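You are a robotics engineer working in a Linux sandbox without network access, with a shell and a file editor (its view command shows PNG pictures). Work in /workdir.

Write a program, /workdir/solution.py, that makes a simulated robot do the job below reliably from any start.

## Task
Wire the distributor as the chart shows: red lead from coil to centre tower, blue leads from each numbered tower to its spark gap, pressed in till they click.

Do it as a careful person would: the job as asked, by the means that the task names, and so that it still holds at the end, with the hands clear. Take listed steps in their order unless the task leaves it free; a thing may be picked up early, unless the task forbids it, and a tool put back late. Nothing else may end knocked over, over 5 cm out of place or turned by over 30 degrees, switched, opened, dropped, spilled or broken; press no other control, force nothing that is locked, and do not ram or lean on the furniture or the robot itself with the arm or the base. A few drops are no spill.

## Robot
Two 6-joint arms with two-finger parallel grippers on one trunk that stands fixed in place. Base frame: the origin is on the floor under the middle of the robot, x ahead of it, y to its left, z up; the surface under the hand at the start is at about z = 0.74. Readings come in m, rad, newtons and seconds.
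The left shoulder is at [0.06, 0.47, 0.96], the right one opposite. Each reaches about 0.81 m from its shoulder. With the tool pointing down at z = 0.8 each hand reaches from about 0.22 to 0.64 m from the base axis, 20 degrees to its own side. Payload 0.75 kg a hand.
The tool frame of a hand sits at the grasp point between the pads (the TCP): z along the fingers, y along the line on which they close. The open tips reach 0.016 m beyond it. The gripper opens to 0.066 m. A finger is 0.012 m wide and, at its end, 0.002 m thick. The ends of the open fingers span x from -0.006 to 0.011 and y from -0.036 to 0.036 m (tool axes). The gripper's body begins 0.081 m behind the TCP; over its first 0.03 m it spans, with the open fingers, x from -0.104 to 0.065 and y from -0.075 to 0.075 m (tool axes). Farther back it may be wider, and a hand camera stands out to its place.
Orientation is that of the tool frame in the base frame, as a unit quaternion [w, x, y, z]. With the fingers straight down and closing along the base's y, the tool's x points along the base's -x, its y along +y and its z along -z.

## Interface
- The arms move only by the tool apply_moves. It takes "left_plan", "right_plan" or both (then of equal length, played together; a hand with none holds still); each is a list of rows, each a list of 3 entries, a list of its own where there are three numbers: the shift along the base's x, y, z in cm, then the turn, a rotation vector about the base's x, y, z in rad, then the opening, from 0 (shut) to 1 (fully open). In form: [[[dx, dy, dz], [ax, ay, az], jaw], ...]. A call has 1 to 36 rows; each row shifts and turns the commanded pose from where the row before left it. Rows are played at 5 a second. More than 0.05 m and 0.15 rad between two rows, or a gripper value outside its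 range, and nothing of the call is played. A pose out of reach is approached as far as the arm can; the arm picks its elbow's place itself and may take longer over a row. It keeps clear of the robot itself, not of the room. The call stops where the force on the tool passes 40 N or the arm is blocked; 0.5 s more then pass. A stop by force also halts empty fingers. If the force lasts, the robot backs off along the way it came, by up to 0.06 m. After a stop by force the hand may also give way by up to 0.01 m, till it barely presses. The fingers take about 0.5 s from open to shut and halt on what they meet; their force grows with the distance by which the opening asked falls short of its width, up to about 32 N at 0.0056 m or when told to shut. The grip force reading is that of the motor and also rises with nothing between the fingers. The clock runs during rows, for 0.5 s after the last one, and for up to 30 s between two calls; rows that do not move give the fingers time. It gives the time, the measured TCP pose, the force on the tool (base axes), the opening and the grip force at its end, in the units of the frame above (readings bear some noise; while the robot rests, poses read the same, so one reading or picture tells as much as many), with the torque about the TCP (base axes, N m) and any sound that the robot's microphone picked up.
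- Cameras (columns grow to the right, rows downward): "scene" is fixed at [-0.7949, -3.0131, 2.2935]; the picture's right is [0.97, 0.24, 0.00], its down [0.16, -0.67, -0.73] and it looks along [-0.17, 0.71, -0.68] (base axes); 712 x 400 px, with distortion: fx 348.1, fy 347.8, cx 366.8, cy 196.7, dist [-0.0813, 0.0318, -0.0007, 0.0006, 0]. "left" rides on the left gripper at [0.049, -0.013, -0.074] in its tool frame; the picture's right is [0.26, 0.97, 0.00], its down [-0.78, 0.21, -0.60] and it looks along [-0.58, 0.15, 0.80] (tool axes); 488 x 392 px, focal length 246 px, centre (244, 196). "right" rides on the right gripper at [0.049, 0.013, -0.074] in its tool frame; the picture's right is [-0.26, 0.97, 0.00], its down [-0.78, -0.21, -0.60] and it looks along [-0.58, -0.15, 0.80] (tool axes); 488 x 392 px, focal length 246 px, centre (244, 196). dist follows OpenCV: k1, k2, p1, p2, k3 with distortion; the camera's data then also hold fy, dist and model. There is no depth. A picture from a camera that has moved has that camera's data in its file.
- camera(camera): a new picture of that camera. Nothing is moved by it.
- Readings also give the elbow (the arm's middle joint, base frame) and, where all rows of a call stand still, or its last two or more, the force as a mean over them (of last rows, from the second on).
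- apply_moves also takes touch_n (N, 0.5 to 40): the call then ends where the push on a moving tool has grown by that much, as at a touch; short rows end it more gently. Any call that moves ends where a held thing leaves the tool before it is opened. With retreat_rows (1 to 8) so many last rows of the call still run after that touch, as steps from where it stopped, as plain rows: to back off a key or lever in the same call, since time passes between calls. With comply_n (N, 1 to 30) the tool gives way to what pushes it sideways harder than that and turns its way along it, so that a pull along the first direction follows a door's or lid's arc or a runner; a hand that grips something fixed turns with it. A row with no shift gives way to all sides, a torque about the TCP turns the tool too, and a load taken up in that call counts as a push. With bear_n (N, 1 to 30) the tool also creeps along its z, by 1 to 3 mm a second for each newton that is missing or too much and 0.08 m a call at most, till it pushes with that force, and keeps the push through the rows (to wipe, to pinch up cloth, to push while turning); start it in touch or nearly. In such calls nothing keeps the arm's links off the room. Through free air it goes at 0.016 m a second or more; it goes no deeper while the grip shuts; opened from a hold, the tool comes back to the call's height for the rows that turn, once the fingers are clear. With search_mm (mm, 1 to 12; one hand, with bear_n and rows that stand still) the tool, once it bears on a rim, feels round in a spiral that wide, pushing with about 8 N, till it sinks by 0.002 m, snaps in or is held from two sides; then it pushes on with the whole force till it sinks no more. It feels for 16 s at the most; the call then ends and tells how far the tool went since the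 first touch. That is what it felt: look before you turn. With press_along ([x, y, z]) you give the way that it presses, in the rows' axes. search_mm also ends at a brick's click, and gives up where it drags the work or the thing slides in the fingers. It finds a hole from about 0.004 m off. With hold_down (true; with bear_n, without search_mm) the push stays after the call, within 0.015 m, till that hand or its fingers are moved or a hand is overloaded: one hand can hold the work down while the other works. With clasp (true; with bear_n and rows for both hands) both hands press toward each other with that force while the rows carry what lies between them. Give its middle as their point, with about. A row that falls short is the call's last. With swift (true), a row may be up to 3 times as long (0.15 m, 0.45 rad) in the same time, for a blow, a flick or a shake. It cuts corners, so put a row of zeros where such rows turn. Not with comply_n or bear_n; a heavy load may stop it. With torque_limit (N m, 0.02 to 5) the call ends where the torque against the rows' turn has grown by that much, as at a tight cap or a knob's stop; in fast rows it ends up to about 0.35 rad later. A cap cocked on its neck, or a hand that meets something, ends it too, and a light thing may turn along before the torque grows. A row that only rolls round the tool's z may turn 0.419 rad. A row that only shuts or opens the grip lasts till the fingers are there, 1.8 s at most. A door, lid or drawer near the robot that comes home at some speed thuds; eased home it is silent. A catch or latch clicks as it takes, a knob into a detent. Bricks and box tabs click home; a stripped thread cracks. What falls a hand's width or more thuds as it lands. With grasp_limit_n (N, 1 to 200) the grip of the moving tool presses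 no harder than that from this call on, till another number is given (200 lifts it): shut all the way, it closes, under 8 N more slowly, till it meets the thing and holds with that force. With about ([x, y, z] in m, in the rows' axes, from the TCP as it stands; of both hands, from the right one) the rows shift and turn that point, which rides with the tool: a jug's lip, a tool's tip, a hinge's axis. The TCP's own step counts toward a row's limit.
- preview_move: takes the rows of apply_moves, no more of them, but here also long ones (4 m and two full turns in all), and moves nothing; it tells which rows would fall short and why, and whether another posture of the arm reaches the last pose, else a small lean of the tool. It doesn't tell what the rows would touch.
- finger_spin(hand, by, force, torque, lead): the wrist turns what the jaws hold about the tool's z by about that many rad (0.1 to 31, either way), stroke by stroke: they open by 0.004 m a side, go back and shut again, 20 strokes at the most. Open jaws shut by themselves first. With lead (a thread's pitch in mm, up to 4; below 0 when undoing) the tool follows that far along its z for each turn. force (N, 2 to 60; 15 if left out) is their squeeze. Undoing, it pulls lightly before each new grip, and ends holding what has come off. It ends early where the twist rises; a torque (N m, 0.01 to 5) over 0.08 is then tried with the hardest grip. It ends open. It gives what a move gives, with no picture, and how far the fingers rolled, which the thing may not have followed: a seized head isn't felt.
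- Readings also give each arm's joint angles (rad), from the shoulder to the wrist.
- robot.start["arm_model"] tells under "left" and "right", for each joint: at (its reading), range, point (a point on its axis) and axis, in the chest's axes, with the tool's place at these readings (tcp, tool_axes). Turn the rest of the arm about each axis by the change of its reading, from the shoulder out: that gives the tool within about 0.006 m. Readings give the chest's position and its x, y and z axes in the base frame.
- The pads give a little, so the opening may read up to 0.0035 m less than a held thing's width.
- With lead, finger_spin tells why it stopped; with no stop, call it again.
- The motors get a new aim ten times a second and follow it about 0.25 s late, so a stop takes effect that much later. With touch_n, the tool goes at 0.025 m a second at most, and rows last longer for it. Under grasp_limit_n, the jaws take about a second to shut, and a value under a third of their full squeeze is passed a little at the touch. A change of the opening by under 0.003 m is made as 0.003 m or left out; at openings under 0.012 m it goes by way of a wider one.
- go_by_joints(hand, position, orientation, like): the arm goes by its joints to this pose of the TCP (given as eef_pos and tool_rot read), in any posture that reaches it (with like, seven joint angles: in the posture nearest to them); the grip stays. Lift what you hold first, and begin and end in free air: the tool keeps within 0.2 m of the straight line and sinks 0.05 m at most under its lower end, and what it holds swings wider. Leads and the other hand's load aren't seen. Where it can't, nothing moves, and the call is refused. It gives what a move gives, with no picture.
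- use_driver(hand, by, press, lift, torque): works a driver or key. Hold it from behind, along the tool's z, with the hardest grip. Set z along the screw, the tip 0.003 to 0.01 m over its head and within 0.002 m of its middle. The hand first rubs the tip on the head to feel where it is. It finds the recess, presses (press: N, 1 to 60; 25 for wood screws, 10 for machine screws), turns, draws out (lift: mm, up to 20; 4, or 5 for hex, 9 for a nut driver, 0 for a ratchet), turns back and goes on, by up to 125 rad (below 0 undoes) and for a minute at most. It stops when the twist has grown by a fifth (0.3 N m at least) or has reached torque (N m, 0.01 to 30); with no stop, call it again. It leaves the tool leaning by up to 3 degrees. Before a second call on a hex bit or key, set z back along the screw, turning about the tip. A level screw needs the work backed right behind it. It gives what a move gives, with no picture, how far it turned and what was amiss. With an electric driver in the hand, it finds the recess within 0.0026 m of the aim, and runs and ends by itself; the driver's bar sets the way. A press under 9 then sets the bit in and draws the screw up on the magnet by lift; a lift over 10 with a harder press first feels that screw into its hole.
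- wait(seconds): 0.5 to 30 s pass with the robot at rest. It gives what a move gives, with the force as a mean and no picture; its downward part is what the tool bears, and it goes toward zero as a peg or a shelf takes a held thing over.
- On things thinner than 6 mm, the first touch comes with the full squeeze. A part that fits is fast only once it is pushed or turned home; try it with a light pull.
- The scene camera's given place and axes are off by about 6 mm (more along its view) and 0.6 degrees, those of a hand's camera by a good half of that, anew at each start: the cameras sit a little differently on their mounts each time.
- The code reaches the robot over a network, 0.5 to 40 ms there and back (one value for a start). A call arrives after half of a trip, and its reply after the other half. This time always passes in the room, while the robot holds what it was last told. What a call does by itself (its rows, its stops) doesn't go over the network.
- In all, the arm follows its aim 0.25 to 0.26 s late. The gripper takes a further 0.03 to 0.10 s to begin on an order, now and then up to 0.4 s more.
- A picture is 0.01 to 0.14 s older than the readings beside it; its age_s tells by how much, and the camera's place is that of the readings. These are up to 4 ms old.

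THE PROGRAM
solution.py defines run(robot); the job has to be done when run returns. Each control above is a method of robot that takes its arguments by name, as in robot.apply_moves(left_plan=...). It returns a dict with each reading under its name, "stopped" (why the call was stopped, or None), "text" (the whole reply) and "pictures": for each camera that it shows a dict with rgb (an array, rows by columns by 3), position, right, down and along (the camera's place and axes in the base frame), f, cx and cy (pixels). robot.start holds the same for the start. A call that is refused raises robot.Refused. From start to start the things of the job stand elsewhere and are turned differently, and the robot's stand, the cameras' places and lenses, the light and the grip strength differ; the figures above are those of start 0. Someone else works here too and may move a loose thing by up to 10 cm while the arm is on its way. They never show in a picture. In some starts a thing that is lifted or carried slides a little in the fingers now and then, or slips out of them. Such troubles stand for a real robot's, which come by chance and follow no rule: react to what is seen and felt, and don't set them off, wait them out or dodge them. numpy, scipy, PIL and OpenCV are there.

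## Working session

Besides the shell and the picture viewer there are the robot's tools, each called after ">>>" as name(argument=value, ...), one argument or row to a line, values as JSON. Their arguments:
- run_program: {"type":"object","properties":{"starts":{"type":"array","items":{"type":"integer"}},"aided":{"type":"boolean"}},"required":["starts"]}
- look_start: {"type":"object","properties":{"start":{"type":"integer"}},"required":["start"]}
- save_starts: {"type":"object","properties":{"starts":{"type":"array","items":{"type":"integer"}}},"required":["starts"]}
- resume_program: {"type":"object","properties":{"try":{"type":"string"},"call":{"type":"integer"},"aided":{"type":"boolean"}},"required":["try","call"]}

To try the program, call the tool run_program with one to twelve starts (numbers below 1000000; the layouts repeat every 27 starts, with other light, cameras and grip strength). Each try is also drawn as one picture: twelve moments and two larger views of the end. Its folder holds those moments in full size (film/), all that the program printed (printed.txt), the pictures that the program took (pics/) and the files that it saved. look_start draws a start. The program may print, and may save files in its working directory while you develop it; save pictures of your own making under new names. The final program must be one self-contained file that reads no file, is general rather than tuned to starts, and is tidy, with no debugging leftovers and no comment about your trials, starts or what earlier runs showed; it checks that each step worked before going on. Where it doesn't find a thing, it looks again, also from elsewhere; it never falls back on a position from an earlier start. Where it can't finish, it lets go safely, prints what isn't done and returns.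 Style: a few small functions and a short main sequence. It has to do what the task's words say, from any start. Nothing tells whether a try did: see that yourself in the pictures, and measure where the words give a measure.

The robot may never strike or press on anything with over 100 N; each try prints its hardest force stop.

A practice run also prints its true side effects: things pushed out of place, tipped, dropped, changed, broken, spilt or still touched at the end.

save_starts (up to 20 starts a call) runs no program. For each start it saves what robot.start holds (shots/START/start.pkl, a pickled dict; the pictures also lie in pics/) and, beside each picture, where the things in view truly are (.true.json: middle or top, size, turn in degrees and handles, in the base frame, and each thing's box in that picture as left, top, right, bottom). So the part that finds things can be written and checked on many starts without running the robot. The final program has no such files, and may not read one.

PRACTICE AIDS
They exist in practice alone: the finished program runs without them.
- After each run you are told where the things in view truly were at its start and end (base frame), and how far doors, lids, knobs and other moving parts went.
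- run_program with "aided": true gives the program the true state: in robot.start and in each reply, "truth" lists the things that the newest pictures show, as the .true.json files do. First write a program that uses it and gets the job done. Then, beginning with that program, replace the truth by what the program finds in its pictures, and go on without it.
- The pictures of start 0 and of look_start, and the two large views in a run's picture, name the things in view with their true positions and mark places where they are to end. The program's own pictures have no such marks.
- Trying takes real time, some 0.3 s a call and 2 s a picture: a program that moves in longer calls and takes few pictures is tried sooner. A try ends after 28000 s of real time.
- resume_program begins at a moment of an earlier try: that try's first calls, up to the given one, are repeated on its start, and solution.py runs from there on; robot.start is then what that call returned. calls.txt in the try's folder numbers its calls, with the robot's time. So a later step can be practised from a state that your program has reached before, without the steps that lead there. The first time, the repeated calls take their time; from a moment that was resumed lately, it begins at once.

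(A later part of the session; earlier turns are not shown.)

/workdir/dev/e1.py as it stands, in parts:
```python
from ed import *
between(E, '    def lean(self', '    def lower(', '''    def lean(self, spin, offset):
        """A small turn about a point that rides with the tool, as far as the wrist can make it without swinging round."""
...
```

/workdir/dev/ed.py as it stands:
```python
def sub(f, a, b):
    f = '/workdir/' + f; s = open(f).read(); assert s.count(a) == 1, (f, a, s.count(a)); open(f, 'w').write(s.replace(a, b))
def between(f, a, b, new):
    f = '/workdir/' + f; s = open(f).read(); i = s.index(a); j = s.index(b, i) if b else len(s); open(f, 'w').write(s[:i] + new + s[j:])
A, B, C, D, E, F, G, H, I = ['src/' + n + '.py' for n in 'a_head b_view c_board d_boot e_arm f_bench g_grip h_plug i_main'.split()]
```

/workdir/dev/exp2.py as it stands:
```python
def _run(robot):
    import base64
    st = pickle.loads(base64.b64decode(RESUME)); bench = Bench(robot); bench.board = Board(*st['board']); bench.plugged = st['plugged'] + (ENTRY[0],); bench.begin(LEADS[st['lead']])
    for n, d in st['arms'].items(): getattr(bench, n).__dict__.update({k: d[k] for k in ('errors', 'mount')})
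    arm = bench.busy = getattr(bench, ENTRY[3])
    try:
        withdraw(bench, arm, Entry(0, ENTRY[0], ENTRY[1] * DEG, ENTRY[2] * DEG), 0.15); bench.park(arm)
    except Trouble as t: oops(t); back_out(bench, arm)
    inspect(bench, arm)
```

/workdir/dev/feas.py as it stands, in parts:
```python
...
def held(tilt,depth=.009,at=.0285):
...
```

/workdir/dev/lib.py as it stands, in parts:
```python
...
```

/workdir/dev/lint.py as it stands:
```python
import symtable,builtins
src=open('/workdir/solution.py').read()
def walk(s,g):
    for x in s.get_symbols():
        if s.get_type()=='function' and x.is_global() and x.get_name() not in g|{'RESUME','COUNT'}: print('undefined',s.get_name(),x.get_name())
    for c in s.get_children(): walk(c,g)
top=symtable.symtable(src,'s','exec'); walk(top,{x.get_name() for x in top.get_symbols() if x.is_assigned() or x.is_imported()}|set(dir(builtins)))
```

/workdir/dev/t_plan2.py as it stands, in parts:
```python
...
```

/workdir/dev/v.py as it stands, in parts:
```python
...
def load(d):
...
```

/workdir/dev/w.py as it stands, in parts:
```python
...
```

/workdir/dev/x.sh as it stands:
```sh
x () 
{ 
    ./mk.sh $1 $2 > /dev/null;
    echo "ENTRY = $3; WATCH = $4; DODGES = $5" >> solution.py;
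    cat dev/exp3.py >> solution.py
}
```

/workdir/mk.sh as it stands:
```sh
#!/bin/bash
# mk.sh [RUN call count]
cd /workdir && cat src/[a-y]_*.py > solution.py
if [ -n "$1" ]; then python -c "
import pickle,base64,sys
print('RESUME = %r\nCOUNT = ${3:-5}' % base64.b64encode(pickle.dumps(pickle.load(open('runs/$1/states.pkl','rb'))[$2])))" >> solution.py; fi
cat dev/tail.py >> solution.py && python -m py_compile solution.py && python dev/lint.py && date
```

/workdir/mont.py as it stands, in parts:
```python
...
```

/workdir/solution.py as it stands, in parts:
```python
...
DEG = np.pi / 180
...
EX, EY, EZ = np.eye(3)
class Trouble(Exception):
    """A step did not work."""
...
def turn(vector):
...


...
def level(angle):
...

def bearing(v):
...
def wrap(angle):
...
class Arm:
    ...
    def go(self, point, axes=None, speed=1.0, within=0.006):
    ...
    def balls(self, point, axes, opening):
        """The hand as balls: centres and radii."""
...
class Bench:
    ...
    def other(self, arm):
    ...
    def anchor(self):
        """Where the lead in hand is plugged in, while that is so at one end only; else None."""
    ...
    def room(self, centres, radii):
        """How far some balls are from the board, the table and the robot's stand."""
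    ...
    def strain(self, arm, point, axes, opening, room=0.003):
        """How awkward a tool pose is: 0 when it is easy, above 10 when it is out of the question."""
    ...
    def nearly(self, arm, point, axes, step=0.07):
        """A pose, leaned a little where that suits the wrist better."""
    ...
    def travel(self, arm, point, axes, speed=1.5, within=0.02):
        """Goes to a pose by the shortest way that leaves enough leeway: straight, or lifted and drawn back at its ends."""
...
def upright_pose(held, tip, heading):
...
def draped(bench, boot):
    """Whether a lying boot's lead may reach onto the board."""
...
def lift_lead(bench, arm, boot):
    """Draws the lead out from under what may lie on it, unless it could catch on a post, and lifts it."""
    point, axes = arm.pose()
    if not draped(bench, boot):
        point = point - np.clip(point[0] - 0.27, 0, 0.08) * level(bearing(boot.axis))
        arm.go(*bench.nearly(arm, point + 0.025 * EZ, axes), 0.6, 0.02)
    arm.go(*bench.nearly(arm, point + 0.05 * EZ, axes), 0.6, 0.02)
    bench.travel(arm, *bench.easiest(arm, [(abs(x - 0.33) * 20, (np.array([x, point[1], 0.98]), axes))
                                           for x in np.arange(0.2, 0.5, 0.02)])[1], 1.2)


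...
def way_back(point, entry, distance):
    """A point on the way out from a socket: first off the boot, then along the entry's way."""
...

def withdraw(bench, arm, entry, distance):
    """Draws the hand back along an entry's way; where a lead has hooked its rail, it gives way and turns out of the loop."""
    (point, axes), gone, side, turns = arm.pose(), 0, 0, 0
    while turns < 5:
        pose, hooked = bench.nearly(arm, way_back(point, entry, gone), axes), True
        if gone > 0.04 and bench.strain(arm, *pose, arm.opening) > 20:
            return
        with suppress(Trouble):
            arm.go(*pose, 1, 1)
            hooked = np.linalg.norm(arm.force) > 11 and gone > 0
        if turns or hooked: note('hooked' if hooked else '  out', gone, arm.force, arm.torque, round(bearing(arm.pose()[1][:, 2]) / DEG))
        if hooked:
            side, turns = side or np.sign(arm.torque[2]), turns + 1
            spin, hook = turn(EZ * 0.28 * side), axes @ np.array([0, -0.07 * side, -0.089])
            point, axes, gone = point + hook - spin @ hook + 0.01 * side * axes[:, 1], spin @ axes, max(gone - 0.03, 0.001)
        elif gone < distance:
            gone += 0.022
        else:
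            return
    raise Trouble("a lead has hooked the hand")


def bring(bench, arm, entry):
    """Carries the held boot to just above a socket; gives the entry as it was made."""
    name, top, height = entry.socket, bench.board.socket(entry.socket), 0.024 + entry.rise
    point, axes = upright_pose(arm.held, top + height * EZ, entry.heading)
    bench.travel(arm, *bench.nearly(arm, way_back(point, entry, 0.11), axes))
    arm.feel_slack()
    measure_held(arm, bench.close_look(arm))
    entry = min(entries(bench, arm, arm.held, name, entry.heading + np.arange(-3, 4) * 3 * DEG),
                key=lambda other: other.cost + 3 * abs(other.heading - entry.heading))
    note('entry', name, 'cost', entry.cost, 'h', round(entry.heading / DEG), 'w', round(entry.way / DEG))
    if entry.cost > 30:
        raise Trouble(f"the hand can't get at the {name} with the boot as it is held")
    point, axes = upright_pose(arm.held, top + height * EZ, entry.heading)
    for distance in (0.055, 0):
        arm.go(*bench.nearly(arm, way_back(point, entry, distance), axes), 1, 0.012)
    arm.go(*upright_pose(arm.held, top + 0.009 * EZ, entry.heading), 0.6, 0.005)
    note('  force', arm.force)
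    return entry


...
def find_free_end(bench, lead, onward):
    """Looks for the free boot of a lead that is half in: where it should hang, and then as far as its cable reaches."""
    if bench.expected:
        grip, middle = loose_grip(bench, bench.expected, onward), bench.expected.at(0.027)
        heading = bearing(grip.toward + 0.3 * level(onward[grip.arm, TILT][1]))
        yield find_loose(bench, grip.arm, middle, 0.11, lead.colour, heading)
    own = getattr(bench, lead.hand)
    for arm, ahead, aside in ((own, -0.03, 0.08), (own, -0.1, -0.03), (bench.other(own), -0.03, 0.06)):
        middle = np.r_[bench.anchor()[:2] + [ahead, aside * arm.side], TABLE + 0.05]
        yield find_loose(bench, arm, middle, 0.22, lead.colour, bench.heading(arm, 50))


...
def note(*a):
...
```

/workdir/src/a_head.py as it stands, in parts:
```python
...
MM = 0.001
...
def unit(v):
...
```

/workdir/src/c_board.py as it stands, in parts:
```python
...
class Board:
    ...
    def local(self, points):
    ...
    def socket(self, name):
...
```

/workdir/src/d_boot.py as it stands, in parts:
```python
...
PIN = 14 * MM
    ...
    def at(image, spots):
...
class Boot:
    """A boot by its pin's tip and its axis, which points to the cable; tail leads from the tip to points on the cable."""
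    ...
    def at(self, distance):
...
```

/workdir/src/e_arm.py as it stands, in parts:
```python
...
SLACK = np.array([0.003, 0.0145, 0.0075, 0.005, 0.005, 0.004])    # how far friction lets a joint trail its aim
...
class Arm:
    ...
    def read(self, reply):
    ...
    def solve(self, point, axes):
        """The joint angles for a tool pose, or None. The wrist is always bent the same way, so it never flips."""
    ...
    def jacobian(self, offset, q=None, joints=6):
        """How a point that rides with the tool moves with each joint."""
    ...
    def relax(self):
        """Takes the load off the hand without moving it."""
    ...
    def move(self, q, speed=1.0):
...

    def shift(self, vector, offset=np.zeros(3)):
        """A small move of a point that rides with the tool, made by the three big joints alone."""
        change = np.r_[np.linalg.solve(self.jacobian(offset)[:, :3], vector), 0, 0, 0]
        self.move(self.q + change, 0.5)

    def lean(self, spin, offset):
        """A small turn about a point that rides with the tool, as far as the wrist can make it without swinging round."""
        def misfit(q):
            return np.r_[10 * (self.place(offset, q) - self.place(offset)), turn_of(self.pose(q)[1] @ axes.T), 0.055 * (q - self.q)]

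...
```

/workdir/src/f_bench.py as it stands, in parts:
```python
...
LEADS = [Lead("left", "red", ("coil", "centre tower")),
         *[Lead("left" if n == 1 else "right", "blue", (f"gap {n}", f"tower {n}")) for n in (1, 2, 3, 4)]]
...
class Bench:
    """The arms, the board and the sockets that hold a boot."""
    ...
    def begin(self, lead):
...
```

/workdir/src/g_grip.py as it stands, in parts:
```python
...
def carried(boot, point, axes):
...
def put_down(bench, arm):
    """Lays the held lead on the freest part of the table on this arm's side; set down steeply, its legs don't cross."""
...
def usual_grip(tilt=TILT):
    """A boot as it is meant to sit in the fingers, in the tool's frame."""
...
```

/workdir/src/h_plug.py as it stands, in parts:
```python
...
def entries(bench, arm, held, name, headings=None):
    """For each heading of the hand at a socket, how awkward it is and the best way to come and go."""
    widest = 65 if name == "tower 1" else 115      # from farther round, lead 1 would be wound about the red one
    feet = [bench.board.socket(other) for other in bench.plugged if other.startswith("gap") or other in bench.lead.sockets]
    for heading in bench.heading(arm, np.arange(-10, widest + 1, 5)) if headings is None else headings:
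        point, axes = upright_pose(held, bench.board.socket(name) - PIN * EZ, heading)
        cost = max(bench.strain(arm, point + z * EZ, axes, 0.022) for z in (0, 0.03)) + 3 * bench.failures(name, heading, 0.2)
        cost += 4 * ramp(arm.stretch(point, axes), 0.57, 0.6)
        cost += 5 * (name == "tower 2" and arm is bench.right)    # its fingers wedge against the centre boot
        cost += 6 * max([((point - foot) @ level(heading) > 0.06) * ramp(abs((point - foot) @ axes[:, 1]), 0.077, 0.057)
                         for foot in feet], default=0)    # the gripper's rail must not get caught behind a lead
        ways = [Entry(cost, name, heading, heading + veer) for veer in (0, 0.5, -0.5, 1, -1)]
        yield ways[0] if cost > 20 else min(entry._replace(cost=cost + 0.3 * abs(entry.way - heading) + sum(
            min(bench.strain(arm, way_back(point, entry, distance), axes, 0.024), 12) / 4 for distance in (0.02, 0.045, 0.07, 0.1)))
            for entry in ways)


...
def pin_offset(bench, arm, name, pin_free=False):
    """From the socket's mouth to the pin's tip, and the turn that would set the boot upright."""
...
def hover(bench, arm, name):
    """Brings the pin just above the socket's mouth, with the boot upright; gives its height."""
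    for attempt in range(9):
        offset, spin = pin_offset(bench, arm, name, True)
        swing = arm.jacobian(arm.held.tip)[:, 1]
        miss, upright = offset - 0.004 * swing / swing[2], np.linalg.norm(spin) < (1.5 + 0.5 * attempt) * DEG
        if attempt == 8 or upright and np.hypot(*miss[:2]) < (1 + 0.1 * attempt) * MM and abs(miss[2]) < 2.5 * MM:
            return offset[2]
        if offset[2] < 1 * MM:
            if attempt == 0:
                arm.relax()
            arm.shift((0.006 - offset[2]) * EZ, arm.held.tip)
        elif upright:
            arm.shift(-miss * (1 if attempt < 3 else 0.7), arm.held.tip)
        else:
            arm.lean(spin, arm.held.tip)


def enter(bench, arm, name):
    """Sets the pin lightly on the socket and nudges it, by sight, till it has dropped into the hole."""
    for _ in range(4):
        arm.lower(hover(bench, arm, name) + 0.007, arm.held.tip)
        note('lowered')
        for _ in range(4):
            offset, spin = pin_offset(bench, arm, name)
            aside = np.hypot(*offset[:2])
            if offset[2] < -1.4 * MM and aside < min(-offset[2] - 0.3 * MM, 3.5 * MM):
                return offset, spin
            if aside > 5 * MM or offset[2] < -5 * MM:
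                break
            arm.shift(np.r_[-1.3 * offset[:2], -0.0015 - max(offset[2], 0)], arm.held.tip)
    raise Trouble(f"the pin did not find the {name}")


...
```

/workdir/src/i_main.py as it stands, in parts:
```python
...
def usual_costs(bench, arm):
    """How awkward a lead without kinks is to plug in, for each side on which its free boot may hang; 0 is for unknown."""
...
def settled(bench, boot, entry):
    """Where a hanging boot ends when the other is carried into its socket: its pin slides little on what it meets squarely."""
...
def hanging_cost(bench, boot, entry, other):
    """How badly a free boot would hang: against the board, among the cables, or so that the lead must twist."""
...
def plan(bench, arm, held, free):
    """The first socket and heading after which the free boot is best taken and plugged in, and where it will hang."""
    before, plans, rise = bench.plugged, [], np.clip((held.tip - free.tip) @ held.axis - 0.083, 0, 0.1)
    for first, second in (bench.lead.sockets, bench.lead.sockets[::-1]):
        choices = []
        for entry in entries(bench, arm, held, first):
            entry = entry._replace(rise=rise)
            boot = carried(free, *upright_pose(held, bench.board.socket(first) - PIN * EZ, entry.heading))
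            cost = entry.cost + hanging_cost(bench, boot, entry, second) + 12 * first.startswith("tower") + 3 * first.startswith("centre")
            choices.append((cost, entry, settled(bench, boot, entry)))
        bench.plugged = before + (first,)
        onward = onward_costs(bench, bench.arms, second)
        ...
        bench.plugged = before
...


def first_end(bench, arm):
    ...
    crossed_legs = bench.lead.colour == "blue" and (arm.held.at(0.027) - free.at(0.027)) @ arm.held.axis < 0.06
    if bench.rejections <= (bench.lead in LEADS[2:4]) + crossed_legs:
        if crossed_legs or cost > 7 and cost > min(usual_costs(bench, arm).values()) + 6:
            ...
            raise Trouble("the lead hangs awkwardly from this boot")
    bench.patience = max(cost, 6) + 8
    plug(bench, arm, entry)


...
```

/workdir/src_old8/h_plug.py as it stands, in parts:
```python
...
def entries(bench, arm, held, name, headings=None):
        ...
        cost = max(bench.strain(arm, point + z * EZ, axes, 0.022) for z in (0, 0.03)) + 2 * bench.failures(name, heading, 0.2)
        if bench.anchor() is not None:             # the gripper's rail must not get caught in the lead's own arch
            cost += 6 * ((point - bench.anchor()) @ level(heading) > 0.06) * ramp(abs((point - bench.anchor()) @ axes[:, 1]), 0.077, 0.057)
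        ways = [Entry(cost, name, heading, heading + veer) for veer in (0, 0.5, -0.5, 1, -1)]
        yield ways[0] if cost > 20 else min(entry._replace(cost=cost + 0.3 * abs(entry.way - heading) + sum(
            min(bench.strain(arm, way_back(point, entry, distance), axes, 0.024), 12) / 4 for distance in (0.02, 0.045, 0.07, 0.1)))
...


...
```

View /workdir/pics/a.png

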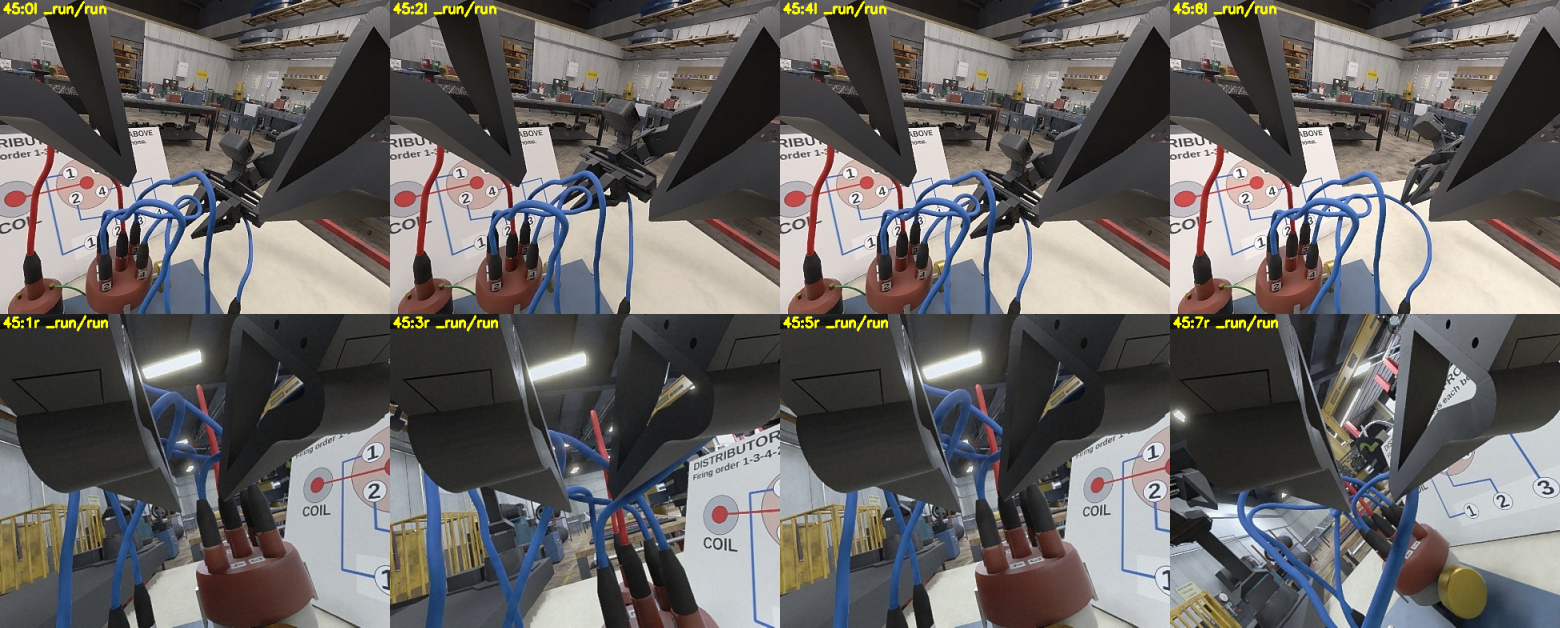

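```bash
cd /workdir/dev && cat > e3.py <<'E'
from ed import *
between(H, 'def withdraw(', 'def bring(', '''def withdraw(bench, arm, entry, distance):
    """Draws the hand back along an entry's way. Where a lead hooks an end of its rail, it turns out of the loop;
    where one is wound round it, it rolls to one side and the other to let that slide off."""
    (point, axes), gone, roll, hooks = arm.pose(), 0, 0, 0
    while hooks < 6:
        start, hooked = point + 0.05 * (roll * axes[:, 1] + abs(roll) * EZ), True
        pose = bench.nearly(arm, way_back(start, entry, gone), axes @ turn(EZ * roll))
        if gone > (0.1 if roll else 0.04) and bench.strain(arm, *pose, arm.opening) > 20:
            return
        with suppress(Trouble):
            arm.go(*pose, 1, 1)
            hooked = np.linalg.norm(arm.force) > 11 and gone > 0
        if hooks or hooked: note('hooked' if hooked else '  out', gone, roll, (arm.force @ arm.pose()[1]).round(), arm.torque[2], round(bearing(arm.pose()[1][:, 2]) / DEG))
        if hooked and abs(arm.torque[2]) > 0.035 * np.linalg.norm(arm.force):
            side = np.sign(arm.torque[2])
            spin, hook = turn(EZ * 0.28 * side), axes @ np.array([0, -0.07 * side, -0.089])
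            point, axes = point + hook - spin @ hook + 0.01 * side * axes[:, 1], spin @ axes
        elif hooked:
            roll = -1.15 * roll or -0.6 * arm.side
        elif gone >= (0.15 if hooks else distance):
            return
        gone, hooks = max(gone - 0.04, 0.01) if hooked else gone + 0.022, hooks + hooked
    raise Trouble("a lead has hooked the hand")


def face_lead(bench, arm, goal):
    """Where the lead is beside the hand and has to go over to its other side, first turns so that it passes before the fingers."""
    (point, axes), anchor = arm.pose(), bench.anchor()
    heading = bearing(axes[:, 2] - axes[:, 0])
    aside = wrap(bearing(anchor - point) - heading)
    if abs(aside) > 75 * DEG and aside * ((anchor - goal[0]) @ goal[1][:, 1]) < 0:
        heading += 0.6 * np.sign(aside)
        pose = bench.nearly(arm, *upright_pose(arm.held, anchor + 0.03 * EZ - 0.085 * level(heading), heading))
        note('face', round(aside / DEG), round(heading / DEG), bench.strain(arm, *pose, arm.width))
        if bench.strain(arm, *pose, arm.width) < 8:
            bench.travel(arm, *pose)


''')
sub(H, '''    bench.travel(arm, *bench.nearly(arm, way_back(point, entry, 0.11), axes))
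''', '''    if bench.anchor() is not None:
        face_lead(bench, arm, (point, axes))
    bench.travel(arm, *bench.nearly(arm, way_back(point, entry, 0.11), axes))
''')
between(G, '''    point, axes = arm.pose()
    if not draped(''', '    arm.go(*bench.nearly(arm, point + 0.05 * EZ', '''    point, axes = arm.pose()
    drawn = point - np.clip(point[0] - 0.27, 0, 0.08) * level(bearing(boot.axis))
    if not draped(bench, boot) and all(bench.room(*arm.balls(spot + 0.025 * EZ, axes, arm.width)) > 0.01 for spot in np.linspace(point, drawn, 4)):
        point = drawn
        arm.go(*bench.nearly(arm, point + 0.025 * EZ, axes), 0.6, 0.02)
''')
sub(I, '''((own, -0.03, 0.08), (own, -0.1, -0.03), (bench.other(own), -0.03, 0.06)):''', '''((own, -0.03, 0.08), (own, -0.1, -0.03), (bench.other(own), -0.03, 0.06), (own, 0.16, 0.06), (own, 0.03, 0.24)):''')
E
python e3.py && cd .. && cat >> dev/x.sh <<'E'
x2() { ./mk.sh $1 $2; echo "ENTRY = $3" >> solution.py; cat dev/exp2.py >> solution.py; }
E
. dev/x.sh; x2 046_start38 421 "('tower 2', -57, -57, 'left')"
```

```text
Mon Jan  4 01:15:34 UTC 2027
```

>>> resume_program(
  try="046_start38",
  call=489,
  aided=true,
)

```text
start 38: the program ran to its end; ended at 861 s after 19 calls; force stops 0; side effects: none; picture: runs/048_start38/film.png
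truly, at the start (base frame, m): red ignition lead middle [0.376, 0.285, 0.744]; lead boot middle [0.282, 0.267, 0.748], turned -80.0 degrees; lead boot middle [0.287, 0.225, 0.748], turned -79.0 degrees; blue ignition lead middle [0.388, 0.413, 0.744]; lead boot middle [0.265, 0.428, 0.748], turned -87.0 degrees; lead boot middle [0.267, 0.384, 0.748], turned -87.0 degrees; blue ignition lead middle [0.421, -0.104, 0.745]; lead boot middle [0.294, -0.105, 0.748], turned -67.0 degrees; lead boot middle [0.311, -0.146, 0.748], turned -67.0 degrees; blue ignition lead middle [0.387, -0.291, 0.744]; lead boot middle [0.282, -0.225, 0.748], turned -112.0 degrees; lead boot middle [0.265, -0.266, 0.748], turned -112.0 degrees; blue ignition lead middle [0.482, -0.42, 0.744]; lead boot middle [0.37, -0.368, 0.748], turned -105.0 degrees; lead boot middle [0.359, -0.41, 0.748], turned -105.0 degrees; wiring chart middle [0.682, -0.029, 0.873], turned -82.0 degrees
truly, at the end (base frame, m): red ignition lead middle [0.507, 0.149, 0.987]; lead boot middle [0.48, 0.1, 0.901], turned -115.0 degrees; lead boot middle [0.48, 0.204, 0.898], turned 171.0 degrees; blue ignition lead middle [0.417, 0.109, 0.975]; lead boot middle [0.503, 0.124, 0.895], turned -84.0 degrees; lead boot middle [0.369, 0.115, 0.831], turned -119.0 degrees; blue ignition lead middle [0.467, -0.179, 0.744]; lead boot middle [0.358, -0.121, 0.749], turned -92.0 degrees; lead boot middle [0.346, -0.172, 0.748], turned -90.0 degrees; blue ignition lead middle [0.401, 0.145, 0.95]; lead boot middle [0.368, 0.063, 0.831], turned -48.0 degrees; lead boot middle [0.455, 0.125, 0.895], turned -57.0 degrees; blue ignition lead middle [0.482, -0.42, 0.744]; lead boot middle [0.37, -0.368, 0.748], turned -105.0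 degrees; lead boot middle [0.359, -0.41, 0.748], turned -105.0 degrees
```

```bash
cd /workdir && cut -c1-130 runs/048*/notes.txt; ./mk.sh 046_start38 421 1
```

```text
c3 p-1 hooked 0.04 0 [-9. -1.  8.] -0.24 -61
c4 p-1   out 0.01 -0.60 [-0. -0.  2.] 0.00 -52
c5 p-1   out 0.03 -0.60 [-3. -0.  2.] 0.03 -61
c6 p-1   out 0.05 -0.60 [-4. -2.  3.] 0.02 -60
c7 p-1   out 0.08 -0.60 [-3. -1.  3.] 0.00 -60
c8 p-1   out 0.10 -0.60 [-3. -0.  2.] 0.04 -60
c9 p-1   out 0.12 -0.60 [-2. -0.  2.] 0.02 -59
c10 p-1   out 0.14 -0.60 [-3. -0.  1.] -0.02 -60
c11 p-1   out 0.16 -0.60 [-4. -1.  2.] 0.04 -60
c17 p1 inspect ((0.50 1.00 1.00 1.00 1.00 1.00) (1.00 1.00 1.00 1.00 1.00 1.00))
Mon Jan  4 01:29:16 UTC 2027
```

>>> resume_program(
  try="046_start38",
  call=421,
  aided=true,
)

```text
start 38: the program ran to its end; ended at 900 s after 110 calls; force stops 0; side effects: none; picture: runs/049_start38/film.png
truly, at the start (base frame, m): red ignition lead middle [0.376, 0.285, 0.744]; lead boot middle [0.282, 0.267, 0.748], turned -80.0 degrees; lead boot middle [0.287, 0.225, 0.748], turned -79.0 degrees; blue ignition lead middle [0.388, 0.413, 0.744]; lead boot middle [0.265, 0.428, 0.748], turned -87.0 degrees; lead boot middle [0.267, 0.384, 0.748], turned -87.0 degrees; blue ignition lead middle [0.421, -0.104, 0.745]; lead boot middle [0.294, -0.105, 0.748], turned -67.0 degrees; lead boot middle [0.311, -0.146, 0.748], turned -67.0 degrees; blue ignition lead middle [0.387, -0.291, 0.744]; lead boot middle [0.282, -0.225, 0.748], turned -112.0 degrees; lead boot middle [0.265, -0.266, 0.748], turned -112.0 degrees; blue ignition lead middle [0.482, -0.42, 0.744]; lead boot middle [0.37, -0.368, 0.748], turned -105.0 degrees; lead boot middle [0.359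, -0.41, 0.748], turned -105.0 degrees; wiring chart middle [0.682, -0.029, 0.873], turned -82.0 degrees
truly, at the end (base frame, m): red ignition lead middle [0.509, 0.148, 0.986]; lead boot middle [0.48, 0.1, 0.901], turned -115.0 degrees; lead boot middle [0.48, 0.204, 0.898], turned 171.0 degrees; blue ignition lead middle [0.428, 0.091, 0.97]; blue ignition lead middle [0.467, -0.179, 0.744]; lead boot middle [0.358, -0.121, 0.749], turned -92.0 degrees; lead boot middle [0.346, -0.172, 0.748], turned -90.0 degrees; blue ignition lead middle [0.405, 0.063, 0.964]; lead boot middle [0.369, 0.062, 0.831], turned -52.0 degrees; lead boot middle [0.455, 0.125, 0.895], turned -58.0 degrees; blue ignition lead middle [0.482, -0.42, 0.744]; lead boot middle [0.37, -0.368, 0.748], turned -105.0 degrees; lead boot middle [0.359, -0.41, 0.748], turned -105.0 degrees
('coil', 'centre tower', 'gap 1', 'tower 1', 'gap 2', 'tower 2')
```

```bash
cd /workdir && grep -vE "one|off|seen|refound" runs/049*/notes.txt | cut -c1-130; grep "===== 4" runs/046_start33/notes.txt | head -5
```

```text
c0 p-1 ===== 2 5 713.00
c10 p3 take l [-48. -88.  78.] [0.2  0.07 0.98] cost 9.14 h -25 -0.15 30 28 ((23.00 7.00 101.00) (38.00 10.00 146.00))
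c21 p7 held [-1.4 -0.1 10. ] [-0.869  0.02  -0.495] 16.20
c21 p7 face 127 12 0.00
c26 p7   slack [ 2. 10.  7.  2.  2.  2.] [-3. 17.  5.  3.  1.  3.]
c27 p8 entry tower 2 cost 0.73 h -54 w -54
c30 p8   force [-1.9  1.9  0.7]
c32 p9 watch 1.38 51 0.00
c57 p25 lowered
c77 p27   press 6/1/-0 6/4/0 6/5/0 12/4/3 14/4/4 16/1/4 18/6/4 21/5/5 22/2/4 27/3/5 29/2/6 31/2/6 30/2/6 30/4/6 29/0/6 30/4/6
c96 p29   press 3/3/-0 10/3/-0 10/2/-1 14/1/-1 18/3/-1 20/1/-0 23/4/-0 26/2/-0 29/2/-0 32/3/1 33/3/1 33/2/2 33/4/2 33/4/3 33/2/4* 
c760 p256 ===== 4 8 1326.00
c791 p263 ===== 4 8 1379.30
c822 p270 ===== 4 8 1433.30
c897 p296 ===== 4 9 1575.00
c957 p317 ===== 4 9 1746.30
```

```bash
cd /workdir && grep -E " one| off|pivot" runs/049*/notes.txt | sed 's/  */ /g' | cut -d' ' -f3- | paste - - | cut -c1-130; python dev/ent.py 046 | cut -c1-220
```

```text
one [-0.6 -1.1 8.3] [1.4 2.1] 302	off [ 7.1 -9.7 9.7] [-9.9 14.5] 107 0.40
one [ 7.9 -10.6 9.9] [-10.1 14.9] 305	off [ 12.7 -15.4 12.5] [-19.2 24. ] 107 0.62
off [12.5 -8.8 9.6] [-0.1 2.4] 177 0.58	off [12.6 -8.5 9.6] [-0.1 -0.1] 184 0.57
one [-1.7 1.5 -0.2] [ 1.1 -1.1] 277	off [-1.4 1.3 -0.4] [ 0.7 -0.8] 185 0.50
one [-3.1 2.1 4.3] [ 1.1 -1.1] 278	off [-2.9 2. 4.1] [ 1.2 -1.4] 188 0.55
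off [ 1.2 -1.2 9.3] [ 0.6 -0.7] 195 0.62	one [0.7 0.4 6.5] [ 0.9 -0.7] 276
off [0.8 0.3 6.3] [ 1. -0.7] 203 0.51	off [-0.5 0.7 -3.5] [ 1.8 -1.6] 175 0.52
off [ -0.7 1.1 -10.1] [0.7 0.4] 174 0.46	off [ 0.6 -0.4 -14.9] [0.3 0.5] 164 0.45
27 co:8 Ce:7 G1:6 T1:6 G2:6 T2:4 G3:7 T3:7 G4:10 T4:6
31 co:15 Ce:10 G1:13 T1:8 G2:5 T2:5 G3:5 T3:6 G4:6 T4:6
      co r p 18 h -60 tilt 38 n 15 low 1 press 1  q [ 1.1  0.3  1.8 -1.3  0.5  1.6]
      G1 r p 89 h -15 tilt 38 n 13 low 1 press 1  q [ 0.4  0.4  1.9  1.3  0.9 -2.2]
33 co:6 Ce:8 G1:7 T1:13 G2:5 T2:8 G3:6 T3:11 G4:6
      T1 r p 92 h -30 tilt 28 n 13 low 1 press 1  q [ 0.8  0.5  1.6  1.2  0.4 -1.5]
36 co:6 Ce:8 G1:6 T1:0X T1:6 G2:6 T2:8 G3:5 T3:13 G4:8 T4:7
      T3 l p 214 h 80 tilt 35 n 13 low 1 press 1  q [-1.3 -0.1  2.3  1.3  0.9 -2. ]
38 co:6 Ce:8 G1:6 T1:9 G2:6 T2:11X G3:9 T3:5 G4:8 T4:7
      T2 r p 148 h -57 tilt 30 n 11 low 1 press 1 X q [ 1.1  0.3  1.7 -0.3  0.5  0.4]
45 co:7 Ce:11 G1:6 T1:8 G2:5 T2:7 G3:5 T3:6 G4:9 T4:5X
      T4 l p 269 h 101 tilt 22 n 5 low 1 press 1 X q [-1.5  0.7  1.2  1.1  1.2 -1.7]
48 co:14 Ce:5 G1:8 T1:6 G2:5 T2:8 G3:7 T3:6 G4:5 T4:7
      co r p 18 h -61 tilt 38 n 14 low 1 press 1  q [ 1.1  0.3  1.8 -1.3  0.5  1.6]
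50 co:5 Ce:6 G1:5 T1:10 G2:5 T2:13 G3:5 T3:11 G4:7 T4:6
      T2 r p 128 h -64 tilt 31 n 13 low 1 press 2  q [ 1.   0.1  1.7 -0.1  0.7  0.1]
52 co:6 Ce:11 G1:6 T1:12 G2:7 T2:7 G3:7 T3:6 G4:9 T4:9
      T1 r p 115 h -30 tilt 29 n 12 low 1 press 1  q [ 0.4  0.4  1.7  1.3  0.7 -1.8]
53 co:8 Ce:8 G1:5 T1:6 G2:5 T2:45X T2:5 G3:7 T3:9 G4:6 T4:19X T4:8
      T2 l p 131 h 83 tilt 38 n 45 low 4 press 0 X q [-1.6  0.1  2.2  1.2  1.1 -2.2]
      T4 l p 325 h 105 tilt 28 n 19 low 1 press 0 X q [-1.4  0.2  2.1  1.3  0.9 -2.1]
```

```bash
cd /workdir && awk '/p325 entry/{f=1} /p370 /{f=0} f' runs/046_start53/notes.txt | grep -v "head pan" | sed 's/  */ /g; s/\[ /[/g' | cut -d' ' -f2- | cut -c1-75 | tr '\n' ';'; cd dev; python w.py 4 0.8 046_53:325,327,328,339,340,351,365,366
```

```text
p325 entry tower 4 cost 0.93 h 105 w 105;p325 force [-3.8 -3.8 0.1];p326 watch 1.19 -8 0.45;p327 watch 2.25 -2 0.40;p328 watch 2.53 -14 0.11;p330 off [-8.9 4.1 3.6] [1. -0.6] 96 0.76;p332 off [-8.9 4. 3.7] [1.1 -1. ] 94 0.77;p334 one [1.8 -0.5 4.4] [0.2 -0.8] 307;p334 off [1.8 -0.4 4.4] [0.1 -1. ] 104 0.56;p336 one [-3.5 1. 2.5] [0.4 -0.7] 304;p336 off [-3.5 1.1 2.5] [0.5 -1.2] 94 0.54;p338 one [2.8 -1.4 3. ] [0.3 -0.6] 314;p338 off [2.9 -1.5 3.1] [0.3 -0.7] 99 0.58;p340 one [1.7 -0.9 7. ] [0. -0.5] 318;p340 off [1.6 1. 7.1] [0.1 -2. ] 100 0.62;p342 one [-1.6 -0.7 3.7] [0.2 -0. ] 311;p342 off [-1.9 1.3 3.8] [0.4 -1.6] 101 0.58;p344 one [3.5 -0.7 4.3] [-0.2 -1.7] 308;p344 off [3.3 0.6 4.4] [-0. -3.1] 101 0.55;p346 one [-3.4 1.3 1.3] [0.7 -1.6] 303;p346 off [-3.2 0.7 1.3] [0.6 -0.9] 95 0.62;p348 one [3.8 -1.6 7.7] [-0.4 -0.9] 316;p348 off [3.7 0.3 7.8] [-0.3 -2.3] 101 0.57;p348 lowered;p350 one [3.2 -1.3 0.1] [0.5 -1.5] 307;p350 off [3.1 -0.7 0.2] [0.6 -2.3] 98 0.60;p352 one [2.8 -1.8 0.1] [0.6 -1.6] 311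;p352 off [2.9 -1.3 0.1] [0.4 -1.9] 101 0.61;p354 one [2.4 -1.6 0. ] [0.5 -1.6] 298;p354 off [2.3 -1.3 0. ] [0.6 -1.6] 96 0.61;p356 one [2.2 -1.8 0.1] [0.7 -1.6] 299;p356 off [2.1 -0.9 0.2] [0.9 -2.7] 96 0.60;p358 one [-0.1 0.2 -7.2] [0.5 -2.4] 302;p358 off [-0.2 0.2 -7.2] [0.6 -2.5] 104 0.55;p360 one [0.1 0.1 -7. ] [-0.4 -2.3] 291;p360 off [0.2 0.1 -7. ] [-0.4 -2.3] 96 0.54;p362 one [0.1 -0.4 -6.4] [-0.8 -2.3] 299;p362 off [0.1 0. -6.4] [-0.8 -2.7] 102 0.57;p364 one [0.1 -0.1 -6. ] [-0.7 -2.8] 299;p364 off [-0. 0.2 -6. ] [-0.5 -3.2] 96 0.51;p366 one [-0.1 -0.1 -5.9] [-0.3 -3.4] 302;p366 off [-0.1 0.1 -5.9] [-0.2 -3.4] 97 0.52;p366 !! False (stopped in row 3 (right hand): the force on the tool passed ;p366 OOPS the right arm did not get through its move (stopped in row 3 seco;p366 at [26. -19. 173.] [-0.195 0.869 -0.455] [0.8 0.8 1.2 1.3 0.9 -1.8] [2;p366 way 2 -2.18;p366 ===== 4 9 1315.50;p367 filled tower 4 0.61 0.57;p367 way 12 -5.02;p368 filled tower 4 0.63 0.46;p368 way 12 -4.68;p369 filled tower 4 0.61 0;p369 ===== 4 9 1334.60;
```

View /workdir/pics/a.png

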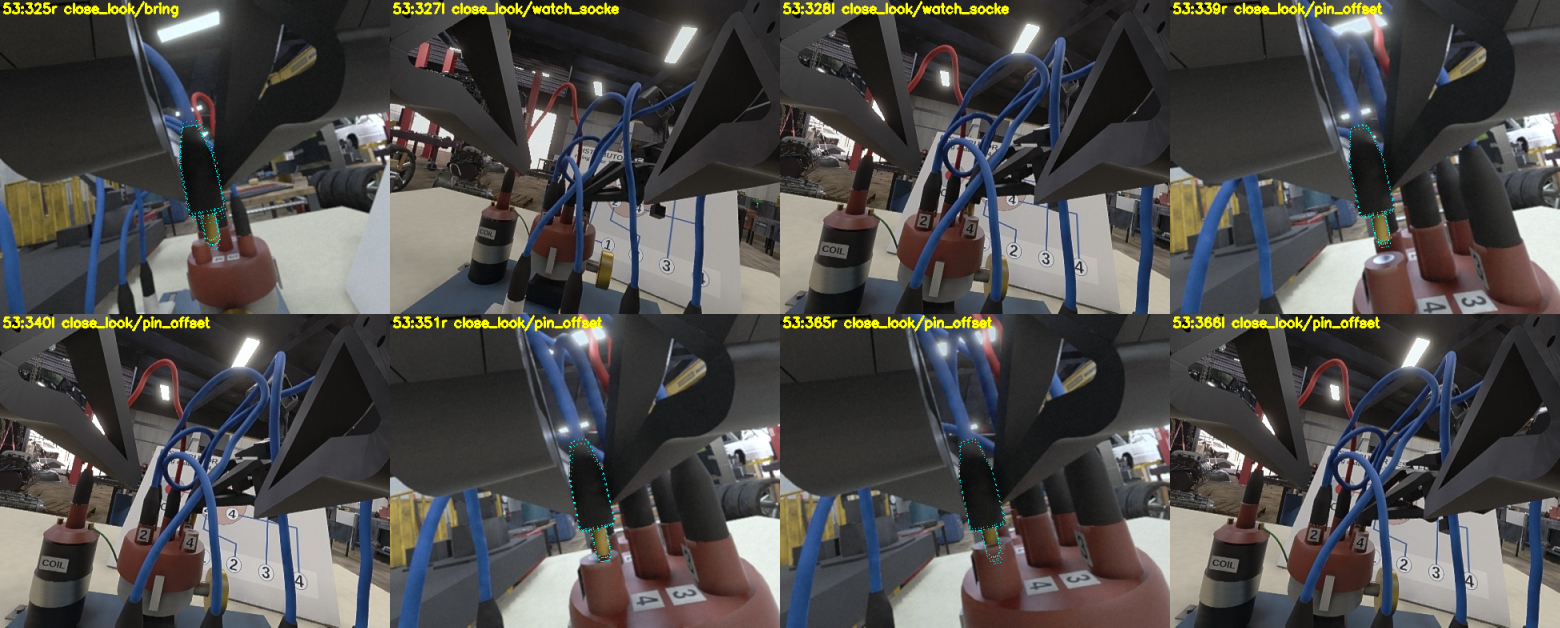

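```bash
cd /workdir/dev && cat > t5.py <<'E'
from v import *
import re
for run,a,b in (('046_start53',329,349),('046_start31',20,46),('046_start48',20,44),('046_start36',216,240)):
    log=pickle.load(open(f'/workdir/runs/{run}/log.pkl','rb')); notes=open(f'/workdir/runs/{run}/notes.txt').read()
    print(run,[l for l in notes.split('\n') if 'slack' in l and int(l.split()[1][1:])<a][-1][10:])
    last=None
    for i in range(a,b):
        l=log[i]
        m=re.search(rf' p{i+1}   off (\[.*?\]) (\[.*?\])',notes)
        if not m: continue
        print(' '.join(m[1].split()),' '.join(m[2].split()), '' if last is None else ((l['reading']-last)*1e3).round().astype(int).tolist()); last=l['reading']
E
python t5.py
```

```text
046_start53   slack [ 4. 15.  6.  3.  3.  6.] [-1. 29. -1. -6.  2. -1.]
[-8.9 4.1 3.6] [ 1. -0.6] 
[-8.9 4. 3.7] [ 1.1 -1. ] [0, 0, 0, 0, 0, 0]
[ 1.8 -0.4 4.4] [ 0.1 -1. ] [-12, 5, -13, 0, 2, 0]
[-3.5 1.1 2.5] [ 0.5 -1.2] [9, 2, 9, 2, -3, 0]
[ 2.9 -1.5 3.1] [ 0.3 -0.7] [-11, -2, -5, -2, -2, 1]
[1.6 1. 7.1] [ 0.1 -2. ] [4, 0, -11, -4, 5, 9]
[-1.9 1.3 3.8] [ 0.4 -1.6] [5, 2, 9, 2, 0, -3]
[3.3 0.6 4.4] [-0. -3.1] [-9, 5, -14, -3, 2, 3]
[-3.2 0.7 1.3] [ 0.6 -0.9] [11, -5, 19, 3, -4, -3]
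[3.7 0.3 7.8] [-0.3 -2.3] [-11, -2, -14, 0, 2, -2]
046_start31 slack [ 4. 10.  8.  2.  7.  3.] [ 1. 19.  9. -2.  1.  6.]
[ 0.2 -1. 10.4] [-0.9 1.3] 
[ 0.2 -1. 10.4] [-0.9 1.3] [0, 0, 0, 0, 0, 0]
[-2.2 -0.6 8.5] [ 0.9 -0.4] [0, 7, -23, 84, 33, -84]
[3.2 1.5 4.4] [0.7 0. ] [7, 12, -10, -5, 0, 5]
[-3.6 -2.8 0.7] [ 1. -0.3] [-12, 0, 8, 7, 0, -7]
[-4. -3.1 2.8] [ 1. -0.3] [0, -4, 2, 0, 0, -3]
[2.8 1.9 5.3] [0.5 0.2] [12, 0, -7, 0, 0, 2]
[-2.1 -1.6 4.3] [ 0.9 -0. ] [-7, 0, 5, -16, 0, 14]
[ 2.4 -0.2 7.9] [ 0.8 -0.1] [6, 0, -10, 9, 0, -6]
[-1.4 -2.2 3.9] [ 0.8 -0. ] [-7, 2, 9, -9, -3, 6]
[-1.9 -2. -0.4] [1.1 0.2] [1, 5, 0, 4, 3, -7]
[-1.8 -1.8 -0.4] [ 2.1 -0.6] [-1, 2, -4, 17, 0, -23]
[-1.2 -2.1 -0.5] [ 1.9 -0.4] [1, 2, -3, -2, 4, 2]
046_start48 slack [ 4. 12. 11.  8.  8.  5.] [-2. 17.  5.  9.  1. -7.]
[ 0.7 -0.5 8.7] [-0.6 1.1] 
[ 0.7 -0.5 8.7] [-0.6 1. ] [0, 0, 0, 0, 0, 0]
[ 1.6 -1.1 6.9] [-0.5 1.1] [0, 5, 0, -15, -7, 14]
[-2. 0.7 -0.9] [0.5 0.3] [0, 4, 12, -7, 1, 7]
[-2.3 0.6 2.4] [-1. 2.1] [0, -7, 7, -2, 0, 2]
[1.6 0.7 7. ] [-0.6 1.2] [3, 0, -12, -5, -1, 5]
[ 0.8 -1.1 8.1] [-0.5 1.2] [-5, 0, -4, 10, 0, -17]
[-1.4 0.7 2.4] [-1.1 2. ] [2, 2, 14, -3, -4, 9]
[1.6 1. 6.3] [-0.3 1. ] [3, 0, -14, 1, 5, -2]
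[ 0. -2.5 6.6] [-0.6 1.2] [-7, 1, 0, -1, -5, 0]
[-0.3 -3.1 -0.2] [-1. 2.4] [0, 12, -2, 0, 4, -5]
[-0.4 -2.5 -0.3] [-0.5 2.1] [0, -1, 2, -6, -2, 1]
046_start36   slack [ 2. 17.  8.  2.  4.  3.] [-1. 25.  2. -2.  3. -4.]
[4.2 3.1 9.1] [-1.1 -3.3] 
[4.4 3.6 9.3] [-1.3 -4.4] [0, 0, 0, 0, 0, 0]
[2.6 1.4 7.1] [0.5 1.8] [7, 51, -136, -150, 122, 155]
[-0.8 -0.7 0.4] [0.7 2.2] [2, -2, 17, -4, 2, 5]
[-1.5 -0.7 0.8] [0.9 2.1] [0, -4, 0, -7, 9, 11]
[-2. -1.2 7.4] [0.8 2.6] [2, -8, 0, 0, 0, -2]
[ 0.5 1.7 11.2] [0.2 1.9] [-2, 5, -17, 6, -4, -5]
[-0.4 -0.9 0.4] [0.5 2.3] [0, 0, 29, 1, -12, -9]
[ 0.2 -2.8 5.7] [0.5 2.3] [-4, -7, 0, 7, 5, -7]
[ 2.6 0.7 10.7] [0.1 2. ] [2, 7, -22, -5, 0, 7]
[ 1.4 0.4 -0.6] [0.8 2. ] [0, 21, -11, -2, 7, 9]
```

```bash
cd /workdir/dev && cat > e4.py <<'E'
from ed import *
between(E, '    def shift(self', '    def lean(', '''    def shift(self, vector, offset=np.zeros(3)):
        """A small move of a point that rides with the tool, by the three big joints; one that overshoots has less slack."""
        change = np.r_[np.linalg.solve(self.jacobian(offset)[:, :3], vector), 0, 0, 0]
        goal, reverses = self.q + change, self.lag * change < 0
        self.move(goal, 0.5)
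        self.slack = np.clip(self.slack - 0.4 * reverses * np.sign(change) * (self.q - goal), 0.25 * SLACK, self.slack)
        self.lag = np.clip(self.lag, -self.slack, self.slack)

''')
sub(H, '''            if attempt == 0:
                arm.relax()''', '''            if attempt == 0 or np.linalg.norm(arm.force) > 15:
                arm.relax()''')
between(H, '''        for _ in range(4):
            offset, spin = pin_offset(bench, arm, name)
''', '''            arm.shift(np.r_[-1.3''', '''        for nudges in range(6):
            offset, spin = pin_offset(bench, arm, name)
            aside = np.hypot(*offset[:2])
            if offset[2] < -1.4 * MM and aside < min(-offset[2] - 0.3 * MM, 3.5 * MM):
                return offset, spin
            if aside > 5 * MM or offset[2] < -5 * MM or nudges == 5:
                break
''')
sub(H, '''cost += 5 * (name == "tower 2"''', '''cost += 8 * (name == "tower 2"''')
between(I, '    before, plans, rise =', '        bench.plugged = before + (first,)', '''    before, plans, most = bench.plugged, [], np.clip((held.tip - free.tip) @ held.axis - 0.083, 0, 0.1)
    for first, second in (bench.lead.sockets, bench.lead.sockets[::-1]):
        choices = []
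        for entry, rise in product(entries(bench, arm, held, first), (most, 0) if most > 0.03 else (most,)):
            entry = entry._replace(rise=rise)
            boot = carried(free, *upright_pose(held, bench.board.socket(first) - PIN * EZ, entry.heading))
            cost = entry.cost + hanging_cost(bench, boot, entry, second) + 12 * first.startswith("tower") + 3 * first.startswith("centre")
            choices.append((cost + 4 * (rise < most), entry, settled(bench, boot, entry)))
''')
between(I, '    if bench.rejections <= (', '    bench.patience = max(', '''    picky = bench.rejections <= (bench.lead in LEADS[2:4]) + crossed_legs
    if (cost > 22 and bench.rejections < 4
            or picky and (crossed_legs or cost > 7 and cost > min(usual_costs(bench, arm).values()) + 6)):
        bench.rejections += 1
        put_down(bench, arm)
        bench.awkward.append(bench.choice[1])
        raise Trouble("the lead hangs awkwardly from this boot")
''')
E
python e4.py && cd .. && ./mk.sh && cd dev && ls && head -30 v.py
```

```text
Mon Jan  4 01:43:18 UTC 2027
al.py
ba.py
base.py
boards.pkl
cal.py
calb.py
cand.pkl
ch.py
ds.py
e1.py
e10.py
e11.py
e12.py
e13.py
e14.py
e15.py
e16.py
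e17.py
e18.py
e19.py
e2.py
e3.py
e4.py
e5.py
e6.py
e7.py
e8.py
e9.py
ed.py
ent.py
ent2.py
exp.py
exp2.py
exp3.py
feas.py
hs.py
hv.py
i_main_old.py
kin.py
l.sh
lay.py
layouts.pkl
lib.py
lint.py
loose.pkl
n.sh
p.pkl
plan0.py
pv.py
q1.py
q2.py
q3.py
s.sh
sc.py
show.py
side.npy
side2.pkl
stall.py
state.py
stats.py
t1.py
t5.py
t_arc.py
t_bend.py
t_board.py
t_cal.py
t_cand.py
t_chart.py
t_chart2.py
t_close.py
t_det.py
t_det2.py
t_ent.py
t_fill.py
t_g2.py
t_g3.py
t_hand.py
t_hand2.py
t_hit.py
t_l2.py
t_loc.py
t_mask.py
t_off.py
t_pin.py
t_pin2.py
t_pin3.py
t_plan.py
t_plan2.py
t_plan3.py
t_self.py
t_side.py
t_side2.py
t_side3.py
t_slant.py
t_stand.py
t_swing.py
t_tab.py
t_tab2.py
t_table.py
t_tail.py
t_w.py
t_z.py
tail.py
top.py
v.py
w.py
x.sh
x1.py
x2.py
x3.py
z.py
z2.py
zh.py
zoom.py
# usage: v.py RUN idx[,idx|a-b...] cols scale
from lib import *
def load(d):
    d=sorted(glob.glob(f'/workdir/runs/{d}*'))[-1] if d!='-' else sorted(glob.glob('/workdir/runs/*'))[-1]
    return pickle.load(open(d+'/log.pkl','rb'))
def view(l,fitted=True):
    A=l['axes' if fitted else 'axes0']
    return View(dict(rgb=cv2.imdecode(l['jpg'],1),f=l['f'],cx=244,cy=196,position=l['eye' if fitted else 'eye0'],right=A[:,0],down=A[:,1],along=A[:,2]))
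if __name__=='__main__':
    log=load(sys.argv[1]); ids=[]
    for a in sys.argv[2].split(','): ids+=list(range(int(a.split('-')[0]),min(int(a.split('-')[-1])+1,len(log))))
    k=float(sys.argv[4]) if len(sys.argv)>4 else 1; ims=[]
    for i in ids:
        l=log[i]; v=view(l); im=canvas(v,max(k,1),f"{i}{l['arm'][0]} {l['tag']}")
        if l['board'] and not np.allclose(l['eye'],l['eye0']): dots(im,v,Board(*l['board']).edges(v)[0])
        for tip,axis,ag in l['fits']:
            if ag>.4 or len(l['fits'])<3:
                dots(im,v,Boot(tip,axis).edges(v.eye)[0],(255,255,0)); u,w=pix(im,v,tip)[0]; cv2.putText(im,f'{ag*100:.0f}',(u+6,w+10),0,.45,(0,0,255),1)
        ims.append(im)
    mont(ims,'/workdir/pics/a.png',int(sys.argv[3]),min(k,1))
```

```bash
cd /workdir/dev && head -14 t_plan3.py; cat > t5.py <<'E'
from lib import *
import pickle, time
class R: start=pickle.load(open('/workdir/shots/0/start.pkl','rb'))
bench=Bench(R); arm=bench.right; bench.busy=arm
for board,n,off,ax in (((.38,.14),4,(-10,67,-153),(.55,-.23,.81)),((.38,.14),4,(-14,59,-154),(.44,.03,.9)),((.38,.14),4,(-57,91,-220),(.02,.46,.89)),((.38,.08),3,(9,21,-169),(.21,-.38,.9)),((.38,.08),4,(89,-130,-233),(-.35,.3,.89)),((.38,.08),3,(-26,-53,-189),(-.08,-.28,.96)),((.43,.08),3,(12,-72,-123),(.02,-.07,1))):
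    bench.board=Board(*board,0); bench.begin(LEADS[n]); bench.plugged=tuple(s for l in LEADS[:n] for s in l.sockets)
    held=usual_grip(); U=upright_pose(held,0*EZ,0)[1]; axis=unit(np.array(ax))@U
    free=Boot(held.at(.027)+np.array(off)*MM@U-.027*axis,axis,'blue'); t=time.time()
    c,e,b=plan(bench,arm,held,free); g=None
    print(n,off,'->',round(c,1),e.socket,round(e.heading/DEG),round(e.way/DEG),round(e.rise*1e3),(bench.board.local(b.at(.027))/MM).round(),b.axis.round(2),round(time.time()-t))
E
python t5.py
```

```text
from t_plan2 import *
for x,y in ((.38,-.07),(.43,.0),(.43,.08),(.48,.0),(.48,.14)):
    b=Bench(R); b.board=Board(x,y,0); b.plugged=LEADS[0].sockets
    for lead in [LEADS[i] for i in (2,1)]:
        a=b.busy=getattr(b,lead.hand); pose=grip_pose(up,EX,38*DEG,.011); a.held=in_tool(up,*pose); t=time.time()
        row=[show(b,a,lead,usual_free_boot(a.held,lead._replace(side=side))) for side in (lead.side,-lead.side)]
        print(' | '.join(row)); b.plugged+=lead.sockets
4 (-10, 67, -153) -> 18.0 gap 4 115 115 0 [ -96. -223.   18.] [-0.14  0.74  0.65] 2
4 (-14, 59, -154) -> 16.2 gap 4 115 115 0 [ -86. -222.   21.] [-0.3   0.59  0.75] 3
4 (-57, 91, -220) -> 15.9 gap 4 115 115 100 [-108. -251.   24.] [-0.49 -0.02  0.87] 2
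3 (9, 21, -169) -> 30.6 tower 3 80 80 83 [ 45. -73. 120.] [0.39 0.49 0.78] 2
4 (89, -130, -233) -> 6.8 gap 4 75 75 100 [  70. -190.   27.] [-0.32  0.28  0.91] 2
3 (-26, -53, -189) -> 7.2 gap 3 90 90 100 [ -11. -113.   44.] [ 0.28 -0.03  0.96] 2
3 (12, -72, -123) -> 8.2 gap 3 40 40 40 [  -8. -125.   41.] [ 0.06 -0.04  1.  ] 2
```

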